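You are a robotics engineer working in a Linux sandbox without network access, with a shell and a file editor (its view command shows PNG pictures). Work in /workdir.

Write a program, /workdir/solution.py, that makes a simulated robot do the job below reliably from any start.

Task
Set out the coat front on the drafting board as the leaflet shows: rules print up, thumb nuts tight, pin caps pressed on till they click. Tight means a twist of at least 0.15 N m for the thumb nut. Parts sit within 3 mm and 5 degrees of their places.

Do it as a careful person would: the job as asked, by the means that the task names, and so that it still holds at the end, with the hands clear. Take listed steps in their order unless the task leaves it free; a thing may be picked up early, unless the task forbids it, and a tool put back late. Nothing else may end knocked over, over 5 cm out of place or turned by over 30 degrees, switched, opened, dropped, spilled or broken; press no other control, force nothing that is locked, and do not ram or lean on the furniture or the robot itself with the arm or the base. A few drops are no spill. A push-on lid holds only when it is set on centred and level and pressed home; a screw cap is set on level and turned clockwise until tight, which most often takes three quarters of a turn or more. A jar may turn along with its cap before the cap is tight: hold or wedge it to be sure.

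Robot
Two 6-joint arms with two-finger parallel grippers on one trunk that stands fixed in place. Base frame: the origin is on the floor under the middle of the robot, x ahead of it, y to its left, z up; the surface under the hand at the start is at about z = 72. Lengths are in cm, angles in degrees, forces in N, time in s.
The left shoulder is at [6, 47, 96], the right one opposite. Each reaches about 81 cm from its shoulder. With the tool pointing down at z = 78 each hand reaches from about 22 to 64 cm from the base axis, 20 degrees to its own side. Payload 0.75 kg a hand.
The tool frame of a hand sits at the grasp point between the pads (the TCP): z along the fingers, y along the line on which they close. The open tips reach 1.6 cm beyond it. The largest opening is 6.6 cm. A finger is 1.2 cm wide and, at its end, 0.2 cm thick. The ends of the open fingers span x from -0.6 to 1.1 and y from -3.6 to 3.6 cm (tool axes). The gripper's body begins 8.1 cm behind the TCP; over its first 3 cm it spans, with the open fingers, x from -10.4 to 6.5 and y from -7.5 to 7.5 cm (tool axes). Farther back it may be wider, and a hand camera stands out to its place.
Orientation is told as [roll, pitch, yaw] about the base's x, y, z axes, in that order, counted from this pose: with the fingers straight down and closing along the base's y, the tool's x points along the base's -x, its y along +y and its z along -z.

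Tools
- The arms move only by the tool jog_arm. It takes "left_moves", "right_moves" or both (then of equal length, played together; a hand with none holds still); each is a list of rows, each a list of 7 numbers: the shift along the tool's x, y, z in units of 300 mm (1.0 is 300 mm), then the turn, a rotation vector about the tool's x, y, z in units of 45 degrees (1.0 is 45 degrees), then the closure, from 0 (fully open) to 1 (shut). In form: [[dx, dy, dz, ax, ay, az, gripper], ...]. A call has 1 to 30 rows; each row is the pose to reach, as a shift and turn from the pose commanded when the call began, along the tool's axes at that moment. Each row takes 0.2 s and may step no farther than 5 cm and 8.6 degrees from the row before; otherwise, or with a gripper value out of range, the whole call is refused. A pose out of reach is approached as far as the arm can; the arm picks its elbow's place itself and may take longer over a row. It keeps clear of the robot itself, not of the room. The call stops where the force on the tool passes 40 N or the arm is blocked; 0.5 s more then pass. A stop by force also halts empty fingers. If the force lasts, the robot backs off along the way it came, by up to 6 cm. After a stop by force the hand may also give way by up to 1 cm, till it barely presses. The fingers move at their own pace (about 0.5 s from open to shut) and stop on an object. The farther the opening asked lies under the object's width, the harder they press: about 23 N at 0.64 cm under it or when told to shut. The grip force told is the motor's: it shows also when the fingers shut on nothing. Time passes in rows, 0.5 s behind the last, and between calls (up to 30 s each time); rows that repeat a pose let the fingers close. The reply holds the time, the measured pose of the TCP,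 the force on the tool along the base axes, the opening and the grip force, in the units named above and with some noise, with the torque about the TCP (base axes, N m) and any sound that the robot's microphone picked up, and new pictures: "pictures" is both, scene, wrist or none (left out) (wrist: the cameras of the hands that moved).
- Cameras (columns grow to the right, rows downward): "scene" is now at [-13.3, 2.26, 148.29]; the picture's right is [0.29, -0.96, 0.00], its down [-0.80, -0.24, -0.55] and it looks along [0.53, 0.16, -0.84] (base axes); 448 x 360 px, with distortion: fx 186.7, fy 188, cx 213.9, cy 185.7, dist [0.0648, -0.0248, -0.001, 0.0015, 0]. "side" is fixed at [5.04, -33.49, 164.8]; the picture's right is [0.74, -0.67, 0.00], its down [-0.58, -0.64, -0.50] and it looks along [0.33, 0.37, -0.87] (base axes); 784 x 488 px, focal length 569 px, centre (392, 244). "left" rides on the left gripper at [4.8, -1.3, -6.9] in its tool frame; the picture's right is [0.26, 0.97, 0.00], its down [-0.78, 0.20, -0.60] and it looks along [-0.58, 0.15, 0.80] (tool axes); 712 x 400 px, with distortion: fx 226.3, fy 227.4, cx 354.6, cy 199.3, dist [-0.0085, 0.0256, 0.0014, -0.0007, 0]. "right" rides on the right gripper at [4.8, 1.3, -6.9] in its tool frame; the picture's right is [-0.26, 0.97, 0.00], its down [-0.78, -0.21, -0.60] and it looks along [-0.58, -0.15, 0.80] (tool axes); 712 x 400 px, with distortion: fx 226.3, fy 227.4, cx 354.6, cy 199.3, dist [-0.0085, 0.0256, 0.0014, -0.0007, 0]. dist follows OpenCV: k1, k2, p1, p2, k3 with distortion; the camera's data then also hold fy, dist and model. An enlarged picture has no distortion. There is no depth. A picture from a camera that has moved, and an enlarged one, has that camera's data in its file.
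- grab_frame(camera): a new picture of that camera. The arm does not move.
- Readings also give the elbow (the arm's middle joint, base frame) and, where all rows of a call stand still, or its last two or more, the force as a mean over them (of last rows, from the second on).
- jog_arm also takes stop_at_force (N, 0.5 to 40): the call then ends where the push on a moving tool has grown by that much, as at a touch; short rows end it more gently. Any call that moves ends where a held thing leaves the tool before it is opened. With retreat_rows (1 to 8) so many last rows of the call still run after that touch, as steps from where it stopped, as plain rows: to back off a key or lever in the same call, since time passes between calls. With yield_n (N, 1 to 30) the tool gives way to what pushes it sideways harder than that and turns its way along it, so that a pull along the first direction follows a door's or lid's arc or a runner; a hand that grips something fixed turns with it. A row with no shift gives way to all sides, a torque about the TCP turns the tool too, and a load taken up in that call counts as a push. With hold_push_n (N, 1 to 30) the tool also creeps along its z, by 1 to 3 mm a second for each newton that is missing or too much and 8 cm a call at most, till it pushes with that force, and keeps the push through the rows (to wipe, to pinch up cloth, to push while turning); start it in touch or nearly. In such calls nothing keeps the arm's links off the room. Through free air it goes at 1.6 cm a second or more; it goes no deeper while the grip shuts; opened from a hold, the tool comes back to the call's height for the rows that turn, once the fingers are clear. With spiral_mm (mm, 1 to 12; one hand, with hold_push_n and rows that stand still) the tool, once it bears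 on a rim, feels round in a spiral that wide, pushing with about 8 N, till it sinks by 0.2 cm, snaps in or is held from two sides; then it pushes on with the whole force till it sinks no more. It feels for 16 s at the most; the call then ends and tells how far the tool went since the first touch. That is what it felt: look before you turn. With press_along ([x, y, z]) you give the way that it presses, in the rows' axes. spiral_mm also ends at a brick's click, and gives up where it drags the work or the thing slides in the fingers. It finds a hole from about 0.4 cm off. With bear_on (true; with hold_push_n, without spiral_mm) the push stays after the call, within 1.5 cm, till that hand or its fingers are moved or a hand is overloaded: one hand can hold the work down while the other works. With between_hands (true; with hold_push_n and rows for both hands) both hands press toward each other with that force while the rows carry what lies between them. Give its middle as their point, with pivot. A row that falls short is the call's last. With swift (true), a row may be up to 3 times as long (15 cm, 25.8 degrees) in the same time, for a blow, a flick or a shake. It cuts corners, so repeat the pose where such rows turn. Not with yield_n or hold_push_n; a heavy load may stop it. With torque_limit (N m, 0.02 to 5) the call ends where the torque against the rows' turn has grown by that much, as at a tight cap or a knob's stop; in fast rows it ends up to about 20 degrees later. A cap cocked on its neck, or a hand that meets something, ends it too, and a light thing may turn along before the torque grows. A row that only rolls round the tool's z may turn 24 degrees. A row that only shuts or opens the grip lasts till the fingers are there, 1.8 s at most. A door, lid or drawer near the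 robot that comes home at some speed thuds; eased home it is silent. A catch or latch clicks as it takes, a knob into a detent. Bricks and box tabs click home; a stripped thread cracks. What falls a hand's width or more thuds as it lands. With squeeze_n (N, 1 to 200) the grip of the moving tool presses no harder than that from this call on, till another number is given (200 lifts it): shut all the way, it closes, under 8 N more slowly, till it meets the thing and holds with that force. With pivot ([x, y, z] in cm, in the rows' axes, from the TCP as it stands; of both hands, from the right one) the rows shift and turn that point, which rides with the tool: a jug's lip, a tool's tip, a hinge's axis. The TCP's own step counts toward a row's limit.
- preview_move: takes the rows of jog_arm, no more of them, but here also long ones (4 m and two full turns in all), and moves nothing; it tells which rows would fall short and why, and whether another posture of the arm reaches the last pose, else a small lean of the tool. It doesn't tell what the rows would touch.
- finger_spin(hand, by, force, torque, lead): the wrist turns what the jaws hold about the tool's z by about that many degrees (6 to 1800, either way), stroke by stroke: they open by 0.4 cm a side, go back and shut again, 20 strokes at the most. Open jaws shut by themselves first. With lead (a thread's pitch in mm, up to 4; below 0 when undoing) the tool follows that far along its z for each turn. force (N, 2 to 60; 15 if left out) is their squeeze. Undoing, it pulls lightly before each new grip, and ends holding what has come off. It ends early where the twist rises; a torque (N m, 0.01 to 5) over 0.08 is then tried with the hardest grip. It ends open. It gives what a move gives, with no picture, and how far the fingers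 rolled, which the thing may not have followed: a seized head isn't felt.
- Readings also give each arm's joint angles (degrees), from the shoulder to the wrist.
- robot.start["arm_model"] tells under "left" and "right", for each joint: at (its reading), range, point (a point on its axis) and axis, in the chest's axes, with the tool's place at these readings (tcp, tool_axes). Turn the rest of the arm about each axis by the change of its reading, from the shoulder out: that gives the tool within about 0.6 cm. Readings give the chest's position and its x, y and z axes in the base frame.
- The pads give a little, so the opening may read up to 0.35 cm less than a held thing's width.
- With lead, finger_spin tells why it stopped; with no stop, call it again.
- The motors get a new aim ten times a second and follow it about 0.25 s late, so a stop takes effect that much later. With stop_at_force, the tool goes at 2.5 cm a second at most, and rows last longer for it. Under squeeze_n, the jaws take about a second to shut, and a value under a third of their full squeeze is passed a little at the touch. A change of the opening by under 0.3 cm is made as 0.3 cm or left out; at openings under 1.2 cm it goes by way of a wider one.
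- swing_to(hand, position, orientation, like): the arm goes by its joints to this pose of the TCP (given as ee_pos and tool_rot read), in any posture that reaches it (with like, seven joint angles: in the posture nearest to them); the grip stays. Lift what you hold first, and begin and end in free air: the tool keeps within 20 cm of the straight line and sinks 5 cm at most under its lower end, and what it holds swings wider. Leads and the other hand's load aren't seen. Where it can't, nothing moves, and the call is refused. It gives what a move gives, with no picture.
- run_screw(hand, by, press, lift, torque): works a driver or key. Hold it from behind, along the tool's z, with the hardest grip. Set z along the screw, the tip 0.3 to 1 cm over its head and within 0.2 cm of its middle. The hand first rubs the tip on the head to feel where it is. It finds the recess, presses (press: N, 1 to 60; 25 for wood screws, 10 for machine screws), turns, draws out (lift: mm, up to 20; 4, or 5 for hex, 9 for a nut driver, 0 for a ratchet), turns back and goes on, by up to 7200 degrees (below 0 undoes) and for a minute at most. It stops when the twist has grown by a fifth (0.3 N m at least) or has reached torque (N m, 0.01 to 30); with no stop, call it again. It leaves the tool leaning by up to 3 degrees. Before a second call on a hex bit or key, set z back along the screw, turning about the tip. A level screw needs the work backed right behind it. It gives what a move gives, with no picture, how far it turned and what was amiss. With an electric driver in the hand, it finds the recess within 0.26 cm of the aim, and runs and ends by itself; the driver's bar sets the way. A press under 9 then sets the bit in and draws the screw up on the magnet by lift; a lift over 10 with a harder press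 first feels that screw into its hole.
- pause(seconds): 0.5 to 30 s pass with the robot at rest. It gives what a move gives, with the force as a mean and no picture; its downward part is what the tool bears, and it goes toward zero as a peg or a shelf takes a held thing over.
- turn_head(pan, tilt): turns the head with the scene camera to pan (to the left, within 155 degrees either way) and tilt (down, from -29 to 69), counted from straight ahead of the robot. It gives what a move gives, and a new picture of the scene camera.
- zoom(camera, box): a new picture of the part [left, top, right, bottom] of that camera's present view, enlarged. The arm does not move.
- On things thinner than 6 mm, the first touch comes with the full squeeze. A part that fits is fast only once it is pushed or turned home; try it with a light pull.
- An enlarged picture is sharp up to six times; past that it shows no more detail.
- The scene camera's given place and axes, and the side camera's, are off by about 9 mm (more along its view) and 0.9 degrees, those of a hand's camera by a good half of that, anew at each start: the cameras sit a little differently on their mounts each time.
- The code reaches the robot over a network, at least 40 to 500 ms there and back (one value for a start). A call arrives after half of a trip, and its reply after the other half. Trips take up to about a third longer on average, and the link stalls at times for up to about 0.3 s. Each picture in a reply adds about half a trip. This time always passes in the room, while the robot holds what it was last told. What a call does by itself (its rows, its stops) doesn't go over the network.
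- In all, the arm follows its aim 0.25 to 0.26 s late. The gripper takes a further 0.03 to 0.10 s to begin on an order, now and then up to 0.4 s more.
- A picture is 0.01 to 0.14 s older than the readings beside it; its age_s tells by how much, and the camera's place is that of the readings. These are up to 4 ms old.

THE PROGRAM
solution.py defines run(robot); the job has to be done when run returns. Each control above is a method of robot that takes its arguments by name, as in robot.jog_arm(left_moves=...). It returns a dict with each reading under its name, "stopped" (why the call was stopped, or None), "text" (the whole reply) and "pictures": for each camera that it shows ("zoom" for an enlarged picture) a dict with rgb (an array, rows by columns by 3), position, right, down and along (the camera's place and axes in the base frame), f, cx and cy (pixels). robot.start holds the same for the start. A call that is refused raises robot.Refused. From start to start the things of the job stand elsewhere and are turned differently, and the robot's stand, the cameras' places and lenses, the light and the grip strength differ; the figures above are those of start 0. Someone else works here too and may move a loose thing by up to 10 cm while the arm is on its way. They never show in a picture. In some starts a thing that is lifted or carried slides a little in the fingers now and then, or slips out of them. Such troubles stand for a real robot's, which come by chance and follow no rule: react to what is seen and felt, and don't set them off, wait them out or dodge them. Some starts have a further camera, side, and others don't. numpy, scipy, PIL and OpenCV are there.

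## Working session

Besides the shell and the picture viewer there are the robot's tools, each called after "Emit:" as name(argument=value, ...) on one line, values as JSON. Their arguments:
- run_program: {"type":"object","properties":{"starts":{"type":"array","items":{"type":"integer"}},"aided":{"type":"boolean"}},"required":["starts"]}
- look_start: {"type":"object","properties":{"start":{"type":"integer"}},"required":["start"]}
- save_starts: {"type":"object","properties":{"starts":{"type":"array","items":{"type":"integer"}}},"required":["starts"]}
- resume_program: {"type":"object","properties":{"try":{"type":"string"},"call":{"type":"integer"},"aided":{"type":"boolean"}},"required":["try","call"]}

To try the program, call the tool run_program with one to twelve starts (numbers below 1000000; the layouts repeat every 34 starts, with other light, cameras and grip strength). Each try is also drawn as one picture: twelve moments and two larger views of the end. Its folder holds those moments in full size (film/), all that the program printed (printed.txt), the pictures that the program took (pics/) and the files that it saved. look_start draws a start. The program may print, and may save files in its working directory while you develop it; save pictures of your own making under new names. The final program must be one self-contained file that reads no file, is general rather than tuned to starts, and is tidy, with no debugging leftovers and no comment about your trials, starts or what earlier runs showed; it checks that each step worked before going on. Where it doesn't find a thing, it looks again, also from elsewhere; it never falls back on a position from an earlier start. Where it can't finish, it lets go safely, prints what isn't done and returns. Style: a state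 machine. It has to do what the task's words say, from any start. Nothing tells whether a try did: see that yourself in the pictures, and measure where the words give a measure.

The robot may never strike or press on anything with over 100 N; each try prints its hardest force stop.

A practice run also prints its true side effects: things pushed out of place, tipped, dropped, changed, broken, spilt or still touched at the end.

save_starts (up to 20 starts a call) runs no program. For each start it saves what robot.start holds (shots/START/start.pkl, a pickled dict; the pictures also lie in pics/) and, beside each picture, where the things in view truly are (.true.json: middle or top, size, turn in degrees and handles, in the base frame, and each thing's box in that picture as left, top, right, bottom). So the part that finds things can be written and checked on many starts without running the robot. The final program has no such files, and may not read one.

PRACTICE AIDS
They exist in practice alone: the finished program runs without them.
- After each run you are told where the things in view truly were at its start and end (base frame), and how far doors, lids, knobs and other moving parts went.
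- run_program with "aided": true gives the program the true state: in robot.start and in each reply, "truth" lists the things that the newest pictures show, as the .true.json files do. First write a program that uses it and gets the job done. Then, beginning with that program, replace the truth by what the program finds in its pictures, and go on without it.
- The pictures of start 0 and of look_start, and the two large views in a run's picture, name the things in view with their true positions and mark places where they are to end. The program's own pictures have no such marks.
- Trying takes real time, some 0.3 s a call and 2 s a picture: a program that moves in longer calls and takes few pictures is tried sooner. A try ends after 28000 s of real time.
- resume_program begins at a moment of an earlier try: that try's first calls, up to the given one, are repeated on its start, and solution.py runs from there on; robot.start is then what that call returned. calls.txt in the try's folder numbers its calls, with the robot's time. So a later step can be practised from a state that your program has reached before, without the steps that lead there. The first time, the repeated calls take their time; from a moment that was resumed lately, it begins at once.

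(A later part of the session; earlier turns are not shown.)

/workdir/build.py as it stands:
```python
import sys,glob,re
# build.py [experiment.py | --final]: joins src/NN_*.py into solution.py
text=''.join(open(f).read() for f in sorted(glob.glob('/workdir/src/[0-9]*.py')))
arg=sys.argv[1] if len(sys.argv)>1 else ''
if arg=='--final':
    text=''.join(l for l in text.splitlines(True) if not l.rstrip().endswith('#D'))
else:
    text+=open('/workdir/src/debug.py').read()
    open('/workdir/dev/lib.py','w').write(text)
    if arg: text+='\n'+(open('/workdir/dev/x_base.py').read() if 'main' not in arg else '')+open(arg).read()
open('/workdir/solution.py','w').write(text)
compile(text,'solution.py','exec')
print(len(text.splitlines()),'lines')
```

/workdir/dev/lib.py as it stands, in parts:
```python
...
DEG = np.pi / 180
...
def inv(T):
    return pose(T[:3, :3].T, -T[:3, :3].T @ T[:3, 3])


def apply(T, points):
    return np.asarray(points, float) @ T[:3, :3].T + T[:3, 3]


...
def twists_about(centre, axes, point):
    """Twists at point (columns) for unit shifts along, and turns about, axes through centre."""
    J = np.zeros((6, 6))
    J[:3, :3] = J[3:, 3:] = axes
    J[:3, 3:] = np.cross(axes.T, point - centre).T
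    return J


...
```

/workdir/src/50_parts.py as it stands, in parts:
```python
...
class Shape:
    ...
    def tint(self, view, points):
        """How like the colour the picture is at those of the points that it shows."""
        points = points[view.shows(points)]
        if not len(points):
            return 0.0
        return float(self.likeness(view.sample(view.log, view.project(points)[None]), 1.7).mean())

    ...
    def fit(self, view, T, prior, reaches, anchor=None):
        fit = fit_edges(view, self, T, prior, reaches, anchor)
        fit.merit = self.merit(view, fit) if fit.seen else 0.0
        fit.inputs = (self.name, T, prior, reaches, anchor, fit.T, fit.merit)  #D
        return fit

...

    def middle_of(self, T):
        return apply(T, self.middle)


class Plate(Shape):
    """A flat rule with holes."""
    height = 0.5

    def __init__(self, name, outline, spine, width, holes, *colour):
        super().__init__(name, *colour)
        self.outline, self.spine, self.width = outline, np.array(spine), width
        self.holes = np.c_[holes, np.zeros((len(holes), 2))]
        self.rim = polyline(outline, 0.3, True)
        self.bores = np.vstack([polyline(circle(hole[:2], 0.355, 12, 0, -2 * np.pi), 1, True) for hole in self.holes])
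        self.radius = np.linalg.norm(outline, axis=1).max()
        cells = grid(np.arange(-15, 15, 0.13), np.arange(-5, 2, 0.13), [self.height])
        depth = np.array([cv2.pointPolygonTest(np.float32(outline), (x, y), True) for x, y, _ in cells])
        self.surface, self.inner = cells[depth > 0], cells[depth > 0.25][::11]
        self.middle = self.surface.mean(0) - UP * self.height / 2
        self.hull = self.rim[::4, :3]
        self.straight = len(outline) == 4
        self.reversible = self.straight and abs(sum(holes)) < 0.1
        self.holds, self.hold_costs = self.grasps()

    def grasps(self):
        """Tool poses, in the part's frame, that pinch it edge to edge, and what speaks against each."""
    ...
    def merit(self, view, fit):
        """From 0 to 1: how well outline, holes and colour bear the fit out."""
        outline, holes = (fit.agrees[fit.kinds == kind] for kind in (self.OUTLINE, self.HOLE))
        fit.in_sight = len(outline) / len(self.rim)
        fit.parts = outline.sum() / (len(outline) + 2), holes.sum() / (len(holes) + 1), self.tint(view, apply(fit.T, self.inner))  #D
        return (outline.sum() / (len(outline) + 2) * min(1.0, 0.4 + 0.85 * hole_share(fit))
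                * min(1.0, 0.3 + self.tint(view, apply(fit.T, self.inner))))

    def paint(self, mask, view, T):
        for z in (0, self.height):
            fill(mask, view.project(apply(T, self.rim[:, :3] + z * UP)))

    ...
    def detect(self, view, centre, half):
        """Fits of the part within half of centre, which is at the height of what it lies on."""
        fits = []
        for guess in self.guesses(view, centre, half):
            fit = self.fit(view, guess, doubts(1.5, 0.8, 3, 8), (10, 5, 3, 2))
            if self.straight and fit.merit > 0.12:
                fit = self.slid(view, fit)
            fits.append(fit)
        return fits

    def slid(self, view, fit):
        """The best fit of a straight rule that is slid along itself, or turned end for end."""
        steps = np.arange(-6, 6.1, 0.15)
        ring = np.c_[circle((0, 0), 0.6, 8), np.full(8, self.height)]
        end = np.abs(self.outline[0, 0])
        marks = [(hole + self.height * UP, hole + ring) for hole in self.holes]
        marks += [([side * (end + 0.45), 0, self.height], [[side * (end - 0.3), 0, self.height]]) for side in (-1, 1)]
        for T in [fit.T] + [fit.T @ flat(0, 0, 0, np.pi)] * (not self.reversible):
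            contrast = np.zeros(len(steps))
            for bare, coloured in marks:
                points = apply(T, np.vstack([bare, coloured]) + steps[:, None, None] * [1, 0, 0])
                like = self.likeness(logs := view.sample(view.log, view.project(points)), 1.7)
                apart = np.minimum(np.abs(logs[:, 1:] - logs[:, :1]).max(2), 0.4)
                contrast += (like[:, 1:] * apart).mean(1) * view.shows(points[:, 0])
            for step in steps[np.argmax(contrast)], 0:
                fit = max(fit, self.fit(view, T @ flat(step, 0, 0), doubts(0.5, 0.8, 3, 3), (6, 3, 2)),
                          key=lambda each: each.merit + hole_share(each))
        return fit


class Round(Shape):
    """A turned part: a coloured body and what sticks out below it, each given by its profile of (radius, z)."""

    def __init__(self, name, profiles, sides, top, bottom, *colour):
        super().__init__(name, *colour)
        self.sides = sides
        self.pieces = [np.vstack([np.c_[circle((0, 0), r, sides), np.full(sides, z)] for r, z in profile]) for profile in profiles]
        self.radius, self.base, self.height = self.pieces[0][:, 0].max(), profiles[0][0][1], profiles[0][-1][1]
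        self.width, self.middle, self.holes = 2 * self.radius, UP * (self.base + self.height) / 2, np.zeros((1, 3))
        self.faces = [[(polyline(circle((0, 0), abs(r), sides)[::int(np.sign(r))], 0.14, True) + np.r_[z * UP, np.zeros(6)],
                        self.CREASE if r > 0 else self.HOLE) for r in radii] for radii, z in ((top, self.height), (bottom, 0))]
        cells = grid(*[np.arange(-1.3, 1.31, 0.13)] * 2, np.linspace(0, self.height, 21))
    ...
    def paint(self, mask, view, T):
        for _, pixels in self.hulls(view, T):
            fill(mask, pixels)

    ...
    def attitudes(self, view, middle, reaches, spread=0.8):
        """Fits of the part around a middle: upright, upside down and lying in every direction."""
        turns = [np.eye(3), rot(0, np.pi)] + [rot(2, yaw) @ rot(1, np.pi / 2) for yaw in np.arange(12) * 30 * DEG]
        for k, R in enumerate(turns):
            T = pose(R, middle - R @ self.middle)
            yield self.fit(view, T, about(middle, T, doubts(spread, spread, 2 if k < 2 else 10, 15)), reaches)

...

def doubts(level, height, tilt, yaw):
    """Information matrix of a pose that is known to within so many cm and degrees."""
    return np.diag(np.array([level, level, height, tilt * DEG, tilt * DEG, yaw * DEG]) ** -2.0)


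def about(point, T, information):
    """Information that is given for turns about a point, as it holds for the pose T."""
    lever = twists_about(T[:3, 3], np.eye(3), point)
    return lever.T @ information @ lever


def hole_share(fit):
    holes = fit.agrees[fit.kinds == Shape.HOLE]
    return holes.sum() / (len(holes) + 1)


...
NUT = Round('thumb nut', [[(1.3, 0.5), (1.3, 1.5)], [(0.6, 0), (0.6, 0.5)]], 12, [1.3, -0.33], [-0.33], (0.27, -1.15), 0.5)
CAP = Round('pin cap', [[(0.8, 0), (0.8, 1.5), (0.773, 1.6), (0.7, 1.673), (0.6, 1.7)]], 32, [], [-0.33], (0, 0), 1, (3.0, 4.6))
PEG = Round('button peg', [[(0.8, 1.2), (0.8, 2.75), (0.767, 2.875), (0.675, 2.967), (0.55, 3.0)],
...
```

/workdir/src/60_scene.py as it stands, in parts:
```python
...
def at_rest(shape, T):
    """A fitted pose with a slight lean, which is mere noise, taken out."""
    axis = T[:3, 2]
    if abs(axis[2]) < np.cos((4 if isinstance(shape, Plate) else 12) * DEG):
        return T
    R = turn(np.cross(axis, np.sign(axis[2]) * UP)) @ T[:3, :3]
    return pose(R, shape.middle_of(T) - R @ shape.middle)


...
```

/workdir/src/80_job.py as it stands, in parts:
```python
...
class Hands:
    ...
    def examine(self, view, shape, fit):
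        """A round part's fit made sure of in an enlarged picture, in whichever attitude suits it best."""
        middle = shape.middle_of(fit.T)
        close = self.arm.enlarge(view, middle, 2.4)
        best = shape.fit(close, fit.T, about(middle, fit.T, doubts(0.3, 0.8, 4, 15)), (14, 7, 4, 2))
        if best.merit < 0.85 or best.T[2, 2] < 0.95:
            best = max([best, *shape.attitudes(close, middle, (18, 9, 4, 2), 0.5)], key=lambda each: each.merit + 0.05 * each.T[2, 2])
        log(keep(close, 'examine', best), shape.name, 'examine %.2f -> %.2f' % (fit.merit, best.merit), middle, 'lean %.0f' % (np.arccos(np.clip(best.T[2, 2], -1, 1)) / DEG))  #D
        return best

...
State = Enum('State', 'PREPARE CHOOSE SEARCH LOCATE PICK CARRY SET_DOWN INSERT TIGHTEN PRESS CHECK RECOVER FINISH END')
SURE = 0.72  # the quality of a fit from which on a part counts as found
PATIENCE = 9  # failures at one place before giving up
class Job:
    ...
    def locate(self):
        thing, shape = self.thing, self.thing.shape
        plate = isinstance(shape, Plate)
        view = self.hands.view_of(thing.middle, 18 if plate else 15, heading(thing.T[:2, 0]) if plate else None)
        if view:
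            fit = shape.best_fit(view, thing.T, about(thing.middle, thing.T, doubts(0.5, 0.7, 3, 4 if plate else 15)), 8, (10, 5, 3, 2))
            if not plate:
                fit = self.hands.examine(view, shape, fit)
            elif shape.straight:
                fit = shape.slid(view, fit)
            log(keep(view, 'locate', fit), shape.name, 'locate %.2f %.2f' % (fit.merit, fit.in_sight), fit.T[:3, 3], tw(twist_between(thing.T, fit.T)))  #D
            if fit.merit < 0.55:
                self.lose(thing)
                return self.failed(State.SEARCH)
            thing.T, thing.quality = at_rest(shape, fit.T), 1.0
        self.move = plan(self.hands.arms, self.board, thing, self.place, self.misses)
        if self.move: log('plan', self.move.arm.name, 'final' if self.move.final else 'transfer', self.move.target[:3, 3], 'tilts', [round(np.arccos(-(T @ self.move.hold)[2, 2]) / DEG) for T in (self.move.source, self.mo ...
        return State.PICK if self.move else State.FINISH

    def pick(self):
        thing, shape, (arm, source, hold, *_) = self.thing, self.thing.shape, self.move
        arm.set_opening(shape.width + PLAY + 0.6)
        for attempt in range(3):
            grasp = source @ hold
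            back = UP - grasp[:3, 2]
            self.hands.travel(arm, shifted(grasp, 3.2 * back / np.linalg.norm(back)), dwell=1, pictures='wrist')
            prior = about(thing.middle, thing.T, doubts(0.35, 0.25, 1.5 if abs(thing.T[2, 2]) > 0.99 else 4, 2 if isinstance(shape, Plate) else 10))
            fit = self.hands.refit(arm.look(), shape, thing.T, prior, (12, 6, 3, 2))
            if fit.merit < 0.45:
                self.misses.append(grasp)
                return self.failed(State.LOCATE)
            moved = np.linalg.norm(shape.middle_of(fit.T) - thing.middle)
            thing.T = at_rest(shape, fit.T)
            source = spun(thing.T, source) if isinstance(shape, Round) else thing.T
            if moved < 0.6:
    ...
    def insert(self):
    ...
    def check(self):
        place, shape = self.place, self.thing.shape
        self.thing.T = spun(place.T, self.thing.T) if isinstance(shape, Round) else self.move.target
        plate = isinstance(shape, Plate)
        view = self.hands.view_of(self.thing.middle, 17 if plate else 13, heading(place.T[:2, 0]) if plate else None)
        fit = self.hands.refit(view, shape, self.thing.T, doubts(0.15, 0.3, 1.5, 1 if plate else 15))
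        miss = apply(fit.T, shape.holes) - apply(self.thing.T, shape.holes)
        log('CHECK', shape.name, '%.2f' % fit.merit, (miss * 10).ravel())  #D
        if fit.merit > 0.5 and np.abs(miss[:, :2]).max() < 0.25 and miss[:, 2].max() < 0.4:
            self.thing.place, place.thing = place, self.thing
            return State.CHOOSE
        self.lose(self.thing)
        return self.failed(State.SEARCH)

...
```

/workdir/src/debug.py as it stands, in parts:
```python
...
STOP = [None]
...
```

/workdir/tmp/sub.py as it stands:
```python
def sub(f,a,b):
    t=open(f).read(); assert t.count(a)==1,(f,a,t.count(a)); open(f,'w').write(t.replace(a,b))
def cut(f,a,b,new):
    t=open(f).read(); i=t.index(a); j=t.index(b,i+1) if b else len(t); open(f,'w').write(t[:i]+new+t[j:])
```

```bash
cd /workdir && grep -n -B22 "INSERT chest rule 0" runs/028_start0/out.txt | cut -d- -f2- | cut -c1-150 | tail -16;  grep -B16 "INSERT long rule 0" runs/028_start0/out.txt | cut -c1-150 | head -17; python3 - <<'E'
import sys; sys.path.insert(0,'tmp')
from sub import *
f='src/50_parts.py'
sub(f,"[], [-0.33], (0, 0), 1, (3.0, 4.6))","[], [-0.33], (0.06, -0.07), 1, (3.0, 4.75))")
sub(f,"min(1.0, 0.3 + self.tint(view, apply(fit.T, self.inner))))\n\n    def paint(self, mask, view, T):\n        for z","min(1.0, 0.3 + 1.3 * self.tint(view, apply(fit.T, self.inner))))\n\n    def paint(self, mask, view, T):\n        for z")
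sub(f,"min(1.0, 0.3 + self.tint(view, apply(fit.T, self.inner))))\n\n    def paint(self, mask, view, T):\n        for _","min(1.0, 0.35 + 1.5 * self.tint(view, apply(fit.T, self.inner))))\n\n    def paint(self, mask, view, T):\n        for _")
sub(f,'''    def middle_of(self, T):
        return apply(T, self.middle)
''','''    def middle_of(self, T):
        return apply(T, self.middle)

    def doubt(self, T, level, height, degrees):
        """Information matrix of a resting part's pose that is known to within so many cm and degrees."""
        lever = twists_about(self.middle_of(T), T[:3, :3], T[:3, 3])
        lever[:3, :3] = np.eye(3)
        spread = np.r_[level, level, height, np.minimum(self.looseness * degrees, 15) * DEG]
        return np.linalg.inv(lever * spread ** 2 @ lever.T)
''')
sub(f,"        self.holds, self.hold_costs = self.grasps()\n","        self.looseness = np.array([0.05 if self.straight else 0.4, 0.6, 1])\n        self.holds, self.hold_costs = self.grasps()\n")
sub(f,'''it below it, each given by its profile of (radius, z)."""
''' if 0 else '''profile of (radius, z)."""
''','''profile of (radius, z)."""
    looseness = np.array([1, 1, 15])
''')
sub(f,"doubts(1.5, 0.8, 3, 8)","self.doubt(guess, 1.5, 0.8, 6)")
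sub(f,"doubts(0.5, 0.8, 3, 3)","self.doubt(T, 0.5, 0.8, 3)")
sub(f,"about(middle, T, doubts(spread, spread, 2 if k < 2 else 10, 15))","self.doubt(T, spread, spread, 2 if k < 2 else 12)")
cut(f,"def doubts(","def hole_share","")
f='src/80_job.py'
sub(f,"about(middle, fit.T, doubts(0.3, 0.8, 4, 15))","shape.doubt(fit.T, 0.3, 0.8, 3)")
sub(f,"about(thing.middle, thing.T, doubts(0.5, 0.7, 3, 4 if plate else 15))","shape.doubt(thing.T, 0.5, 0.7, 3)")
sub(f,"about(thing.middle, thing.T, doubts(0.35, 0.25, 1.5 if abs(thing.T[2, 2]) > 0.99 else 4, 2 if isinstance(shape, Plate) else 10))","shape.doubt(thing.T, 0.35, 0.25, 2 if abs(thing.T[2, 2]) > 0.99 else 5)")
sub(f,"doubts(0.15, 0.3, 1.5, 1 if plate else 15)","shape.doubt(self.thing.T, 0.15, 0.3, 1.5)")
sub(f,"SURE = 0.72","SURE = 0.68")
sub('src/60_scene.py',"(4 if isinstance(shape, Plate)","(3 if isinstance(shape, Plate)")
E
cat > dev/a_main.py <<'E'
STOP[0] = lambda job: job.state.name == 'CHOOSE' and job.places[8].thing
E
python3 build.py dev/a_main.py
```

```text
== CARRY call 484 t 735.5
153 chest rule refit 0.92 0.52 [ 0.03 -0.15 -1.17 -0.02 -0.26 -0.1 ]
   board 95 87 [ 0.55  0.06 -0.11 -0.04  0.32  0.07]
== checkpoint call 485 t 739.3 INSERT 3 chest rule
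154 chest rule refit 0.97 0.54 [-0.14  0.5   0.24 -0.16 -0.03 -0.04]
   board 94 89 [ 0.    0.52  0.16 -0.04  0.14  0.04]
    z 2.00 [-0.18 -0.56 -0.29] off 0.67 [-8.8  7.9  1.4] 
    z 2.00 [-1.41  0.28 -1.02] off 1.44 [ 7.1 -8.8 -5.1] 
    z 2.00 [-0.4   2.21 -1.14] off 2.33 [ 0.8 -2.2 -6. ] 
    z 2.00 [ 0.3   0.93 -0.1 ] off 1.18 [ 1.   0.4 -4.8] 
    z 2.00 [0.09 0.15 0.49] off 0.25 [-2.4  4.4  1.2] 
    z 1.70 [ 0.62 -0.84  2.34] off 1.11 [-6.9  4.7  3. ] 
    z 1.40 [ 1.36 -1.5   4.71] off 2.08 [-3.9  4.   5.6] 
155 chest rule refit 0.92 0.53 [-0.05 -0.12 -0.53 -0.    0.97  0.15]
   board 94 85 [ 0.1  -0.04 -0.09 -0.07  0.12  0.01]
545:  INSERT chest rule 0 True off 0.07 height 1.87 of 1.30 [1.64 1.87]
   board 78 76 [-0.09  0.2  -0.18 -0.02 -0.03  0.04]
    z 2.50 [ 1.06 -0.99  0.7 ] off 1.53 [ 2.2 -2.6  3. ] 
    z 2.50 [0.85 0.17 0.67] off 0.90 [-13.2  10.2   2.3] 
    z 2.50 [ 0.78  0.07 -0.71] off 1.23 [11.4 -8.9 -2.9] 
    z 2.50 [-0.77  0.74 -4.61] off 1.27 [ 15.4 -10.9  -4.7] 
    z 2.50 [-1.27  0.36 -1.13] off 1.32 [-1.5  1.4 -4.7] 
    z 2.50 [-0.36  1.3   0.17] off 1.78 [-2.9  0.7 -4.9] 
    z 2.50 [0.79 0.85 0.88] off 1.21 [-1.5  0.9 -4.1] 
    z 2.50 [ 0.85 -1.76  1.  ] off 2.02 [-3.1  2.9  2.3] 
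    z 2.50 [-0.22 -0.91  0.58] off 0.95 [-5.7  2.9  2.2] 
    z 2.20 [ 0.19 -0.63  0.99] off 0.78 [-0.6 -0.5  2.7] 
    z 1.90 [ 0.68 -0.33  1.49] off 0.98 [-0.2  0.   4.3] 
    z 1.60 [ 0.69 -0.54  3.3 ] off 1.05 [ 0.  -1.   5.8] 
    z 1.30 [ 0.68 -0.57  6.19] off 1.06 [-2.7  1.8  9. ] 
102 long rule refit 0.97 0.42 [ 0.48 -0.69  1.11  0.35 -0.13 -0.55]
   board 76 72 [-0.07  0.09  0.12 -0.04 -0.02  0.02]
  INSERT long rule 0 True off 0.29 height 2.06 of 1.80 [1.95 1.97 2.01 2.06]
1835 lines
```

Emit:
run_program(starts=[0,7,14])

```text
start 0: the program ran to its end; ended at 1168 s after 735 calls; force stops 0; side effects: none; picture: runs/029_start0/film.png
truly, at the start (base frame, cm): drafting board middle [42.4, 11.6, 74.2], turned 85.0 degrees; long drafting rule middle [44.5, 51.7, 73.8], turned -2.0 degrees; long drafting rule middle [44.2, 46.5, 73.8], turned -2.0 degrees; top line rule middle [43.8, 36.1, 73.8], turned -2.0 degrees; chest line rule middle [51.0, -16.0, 73.8], turned 0.0 degrees; waist line rule middle [51.0, -11.0, 73.8], turned 0.0 degrees; pocket line rule middle [51.0, -21.0, 73.8], turned 0.0 degrees; lapel rule middle [44.0, 41.3, 73.8], turned -2.0 degrees; armhole template middle [51.6, -28.1, 73.8], turned 0.0 degrees; button peg middle [30.1, -31.7, 74.3], turned 168.0 degrees; button peg middle [27.5, -17.6, 73.5], turned 36.0 degrees; thumb nut middle [39.5, -11.5, 73.5], turned 90.0 degrees; thumb nut middle [39.5, -17.5, 73.5], turned 90.0 degrees; thumb nut middle [39.5, -23.5, 73.5], turned 90.0 degrees; thumb nut middle [40.9, -28.7, 73.5], turned -175.0 degrees; pin cap middle [34.8, -10.9, 73.6], turned 90.0 degrees
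truly, at the end (base frame, cm): drafting board middle [40.5, 12.9, 74.2], turned 92.0 degrees; long drafting rule middle [34.1, 13.1, 74.2], turned 92.0 degrees; long drafting rule middle [47.0, 13.6, 74.2], turned 92.0 degrees; top line rule middle [40.1, 26.3, 74.7], turned -178.0 degrees; chest line rule middle [40.5, 14.9, 74.7], turned -178.0 degrees; waist line rule middle [40.8, 5.8, 74.7], turned 2.0 degrees; pocket line rule middle [41.0, 0.4, 74.7], turned 2.0 degrees; lapel rule middle [43.8, 16.2, 75.2], turned -72.0 degrees; armhole template middle [35.4, 20.5, 75.2], turned 92.0 degrees; button peg middle [30.2, -31.5, 74.3], turned 168.0 degrees; button peg middle [27.5, -17.6, 73.5], turned 36.0 degrees; thumb nut middle [46.6, 26.5, 75.7], turned -91.0 degrees; thumb nut middle [39.6, -17.3, 73.5], turned 90.0 degrees; thumb nut middle [39.6, -23.3, 73.5], turned 90.0 degrees; thumb nut middle [41.0, -28.5, 73.5], turned -175.0 degrees; pin cap middle [34.8, -10.7, 73.6], turned 90.0 degrees
solution.py:1569: RuntimeWarning: invalid value encountered in arccos
  if self.move: log('plan', self.move.arm.name, 'final' if self.move.final else 'transfer', self.move.target[:3, 3], 'tilts', [round(np.arccos(-(T @ self.move.hold)[2, 2]) / DEG) for T in (self.move.source, self.move.target)], 'hold', self.move.hold[:3, 3], 'sweep', round(self.move.sweep / DEG), np.array(plan.note))  #D
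~^^
  File "solution.py", line 1569, in locate
    if self.move: log('plan', self.move.arm.name, 'final' if self.move.final else 'transfer', self.move.target[:3, 3], 'tilts', [round(np.arccos(-(T @ self.move.hold)[2, 2]) / DEG) for T in (self.move.source, self.move.target)], 'hold', self.move.hold[:3, 3], 'sweep', round(self.move.sweep / DEG), np.array(plan.note))  #D
                                                                                                                                 ~~~~~^^^^^^^^^^^^^^^^^^^^^^^^^^^^^^^^^^^^^^^^^^^^^^
ValueError: cannot convert float NaN to integer

start 7: the program ran to its end; ended at 332 s after 153 calls; force stops 0; side effects: none; picture: runs/029_start7/film.png
truly, at the start (base frame, cm): drafting board middle [40.6, 21.6, 74.2], turned -90.0 degrees; long drafting rule middle [42.6, 59.8, 73.8], turned 2.0 degrees; long drafting rule middle [42.7, 54.7, 73.8], turned 2.0 degrees; top line rule middle [43.0, 44.3, 73.8], turned 2.0 degrees; chest line rule middle [51.0, -6.0, 73.8], turned 0.0 degrees; waist line rule middle [51.0, -1.0, 73.8], turned 0.0 degrees; pocket line rule middle [51.0, -11.0, 73.8], turned 0.0 degrees; lapel rule middle [42.9, 49.5, 73.8], turned 2.0 degrees; armhole template middle [51.6, -18.1, 73.8], turned 0.0 degrees; button peg middle [28.4, -23.4, 73.5], turned -121.0 degrees; button peg middle [27.3, -19.6, 73.5], turned 5.0 degrees; thumb nut middle [39.5, -1.5, 73.5], turned 90.0 degrees; thumb nut middle [38.7, -6.3, 73.5], turned -152.0 degrees; thumb nut middle [39.5, -13.5, 73.5], turned 90.0 degrees; thumb nut middle [40.1, -21.2, 73.5], turned -126.0 degrees; pin cap middle [34.8, -0.9, 73.6], turned 90.0 degrees
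truly, at the end (base frame, cm): drafting board middle [40.6, 21.6, 74.2], turned -90.0 degrees; long drafting rule middle [42.6, 59.8, 73.8], turned 2.0 degrees; long drafting rule middle [47.1, 21.0, 74.2], turned -90.0 degrees; top line rule middle [43.0, 44.3, 73.8], turned 2.0 degrees; chest line rule middle [51.0, -6.0, 73.8], turned 0.0 degrees; waist line rule middle [51.0, -1.0, 73.8], turned 0.0 degrees; pocket line rule middle [51.0, -11.0, 73.8], turned 0.0 degrees; lapel rule middle [42.9, 49.5, 73.8], turned 2.0 degrees; armhole template middle [51.6, -18.1, 73.8], turned 0.0 degrees; button peg middle [28.4, -23.4, 73.5], turned -121.0 degrees; button peg middle [27.3, -19.6, 73.5], turned 5.0 degrees; thumb nut middle [39.5, -1.5, 73.5], turned 90.0 degrees; thumb nut middle [38.7, -6.3, 73.5], turned -152.0 degrees; thumb nut middle [39.5, -13.5, 73.5], turned 90.0 degrees; thumb nut middle [40.1, -21.2, 73.5], turned -126.0 degrees; pin cap middle [34.8, -0.9, 73.6], turned 90.0 degrees
solution.py:1569: RuntimeWarning: invalid value encountered in arccos
  if self.move: log('plan', self.move.arm.name, 'final' if self.move.final else 'transfer', self.move.target[:3, 3], 'tilts', [round(np.arccos(-(T @ self.move.hold)[2, 2]) / DEG) for T in (self.move.source, self.move.target)], 'hold', self.move.hold[:3, 3], 'sweep', round(self.move.sweep / DEG), np.array(plan.note))  #D
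~^^
  File "solution.py", line 1569, in locate
    if self.move: log('plan', self.move.arm.name, 'final' if self.move.final else 'transfer', self.move.target[:3, 3], 'tilts', [round(np.arccos(-(T @ self.move.hold)[2, 2]) / DEG) for T in (self.move.source, self.move.target)], 'hold', self.move.hold[:3, 3], 'sweep', round(self.move.sweep / DEG), np.array(plan.note))  #D
                                                                                                                                 ~~~~~^^^^^^^^^^^^^^^^^^^^^^^^^^^^^^^^^^^^^^^^^^^^^^
ValueError: cannot convert float NaN to integer

start 14: the program ran to its end; ended at 231 s after 115 calls; force stops 0; side effects: none; picture: runs/029_start14/film.png
truly, at the start (base frame, cm): drafting board middle [42.1, 11.2, 74.2], turned -91.0 degrees; long drafting rule middle [42.0, 48.8, 73.8], turned -1.0 degrees; long drafting rule middle [41.9, 43.6, 73.8], turned -1.0 degrees; top line rule middle [41.8, 33.2, 73.8], turned -1.0 degrees; chest line rule middle [51.0, -16.0, 73.8], turned 0.0 degrees; waist line rule middle [51.0, -11.0, 73.8], turned 0.0 degrees; pocket line rule middle [51.0, -21.0, 73.8], turned 0.0 degrees; lapel rule middle [41.9, 38.4, 73.8], turned -1.0 degrees; armhole template middle [51.6, -28.1, 73.8], turned 0.0 degrees; button peg middle [28.1, -24.1, 74.3], turned 29.0 degrees; button peg middle [29.5, -11.6, 74.3], turned 33.0 degrees; thumb nut middle [39.5, -11.5, 73.5], turned 90.0 degrees; thumb nut middle [39.5, -17.5, 73.5], turned 90.0 degrees; thumb nut middle [41.3, -24.8, 73.5], turned 85.0 degrees; thumb nut middle [39.5, -29.5, 73.5], turned 90.0 degrees; pin cap middle [34.8, -10.9, 73.6], turned 90.0 degrees
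truly, at the end (base frame, cm): drafting board middle [42.1, 11.2, 74.2], turned -91.0 degrees; long drafting rule middle [42.0, 48.8, 73.8], turned -1.0 degrees; long drafting rule middle [41.9, 43.6, 73.8], turned -1.0 degrees; top line rule middle [41.8, 33.2, 73.8], turned -1.0 degrees; chest line rule middle [51.0, -16.0, 73.8], turned 0.0 degrees; waist line rule middle [51.0, -11.0, 73.8], turned 0.0 degrees; pocket line rule middle [51.0, -21.0, 73.8], turned 0.0 degrees; lapel rule middle [41.9, 38.4, 73.8], turned -1.0 degrees; armhole template middle [51.6, -28.1, 73.8], turned 0.0 degrees; button peg middle [28.1, -24.1, 74.3], turned 29.0 degrees; button peg middle [29.5, -11.6, 74.3], turned 33.0 degrees; thumb nut middle [39.5, -11.5, 73.5], turned 90.0 degrees; thumb nut middle [39.5, -17.5, 73.5], turned 90.0 degrees; thumb nut middle [41.3, -24.8, 73.5], turned 85.0 degrees; thumb nut middle [39.5, -29.5, 73.5], turned 90.0 degrees; pin cap middle [34.8, -10.9, 73.6], turned 90.0 degrees
solution.py:1569: RuntimeWarning: invalid value encountered in arccos
  if self.move: log('plan', self.move.arm.name, 'final' if self.move.final else 'transfer', self.move.target[:3, 3], 'tilts', [round(np.arccos(-(T @ self.move.hold)[2, 2]) / DEG) for T in (self.move.source, self.move.target)], 'hold', self.move.hold[:3, 3], 'sweep', round(self.move.sweep / DEG), np.array(plan.note))  #D
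~^^
  File "solution.py", line 1569, in locate
    if self.move: log('plan', self.move.arm.name, 'final' if self.move.final else 'transfer', self.move.target[:3, 3], 'tilts', [round(np.arccos(-(T @ self.move.hold)[2, 2]) / DEG) for T in (self.move.source, self.move.target)], 'hold', self.move.hold[:3, 3], 'sweep', round(self.move.sweep / DEG), np.array(plan.note))  #D
                                                                                                                                 ~~~~~^^^^^^^^^^^^^^^^^^^^^^^^^^^^^^^^^^^^^^^^^^^^^^
ValueError: cannot convert float NaN to integer
```

```bash
cd /workdir && ls && wc -l src/*.py && cat build.py && cat lg && cat dev/a_main.py
```

```text
build.py
dev
lg
pics
runs
shots
solution.py
src
start0
tmp
  184 src/10_geometry.py
  135 src/20_view.py
   97 src/30_board.py
  300 src/40_arm.py
   76 src/45_setup.py
  320 src/50_parts.py
   91 src/60_scene.py
  115 src/70_plan.py
  428 src/80_job.py
   87 src/debug.py
 1833 total
import sys,glob,re
# build.py [experiment.py | --final]: joins src/NN_*.py into solution.py
text=''.join(open(f).read() for f in sorted(glob.glob('/workdir/src/[0-9]*.py')))
arg=sys.argv[1] if len(sys.argv)>1 else ''
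if arg=='--final':
    text=''.join(l for l in text.splitlines(True) if not l.rstrip().endswith('#D'))
else:
    text+=open('/workdir/src/debug.py').read()
    open('/workdir/dev/lib.py','w').write(text)
    if arg: text+='\n'+(open('/workdir/dev/x_base.py').read() if 'main' not in arg else '')+open(arg).read()
open('/workdir/solution.py','w').write(text)
compile(text,'solution.py','exec')
print(len(text.splitlines()),'lines')
#!/bin/bash
# lg RUN PATTERN [tail]
grep -E "$2" runs/$1/out.txt | cut -c1-175 | tail -n ${3:-60}
STOP[0] = lambda job: job.state.name == 'CHOOSE' and job.places[8].thing
```

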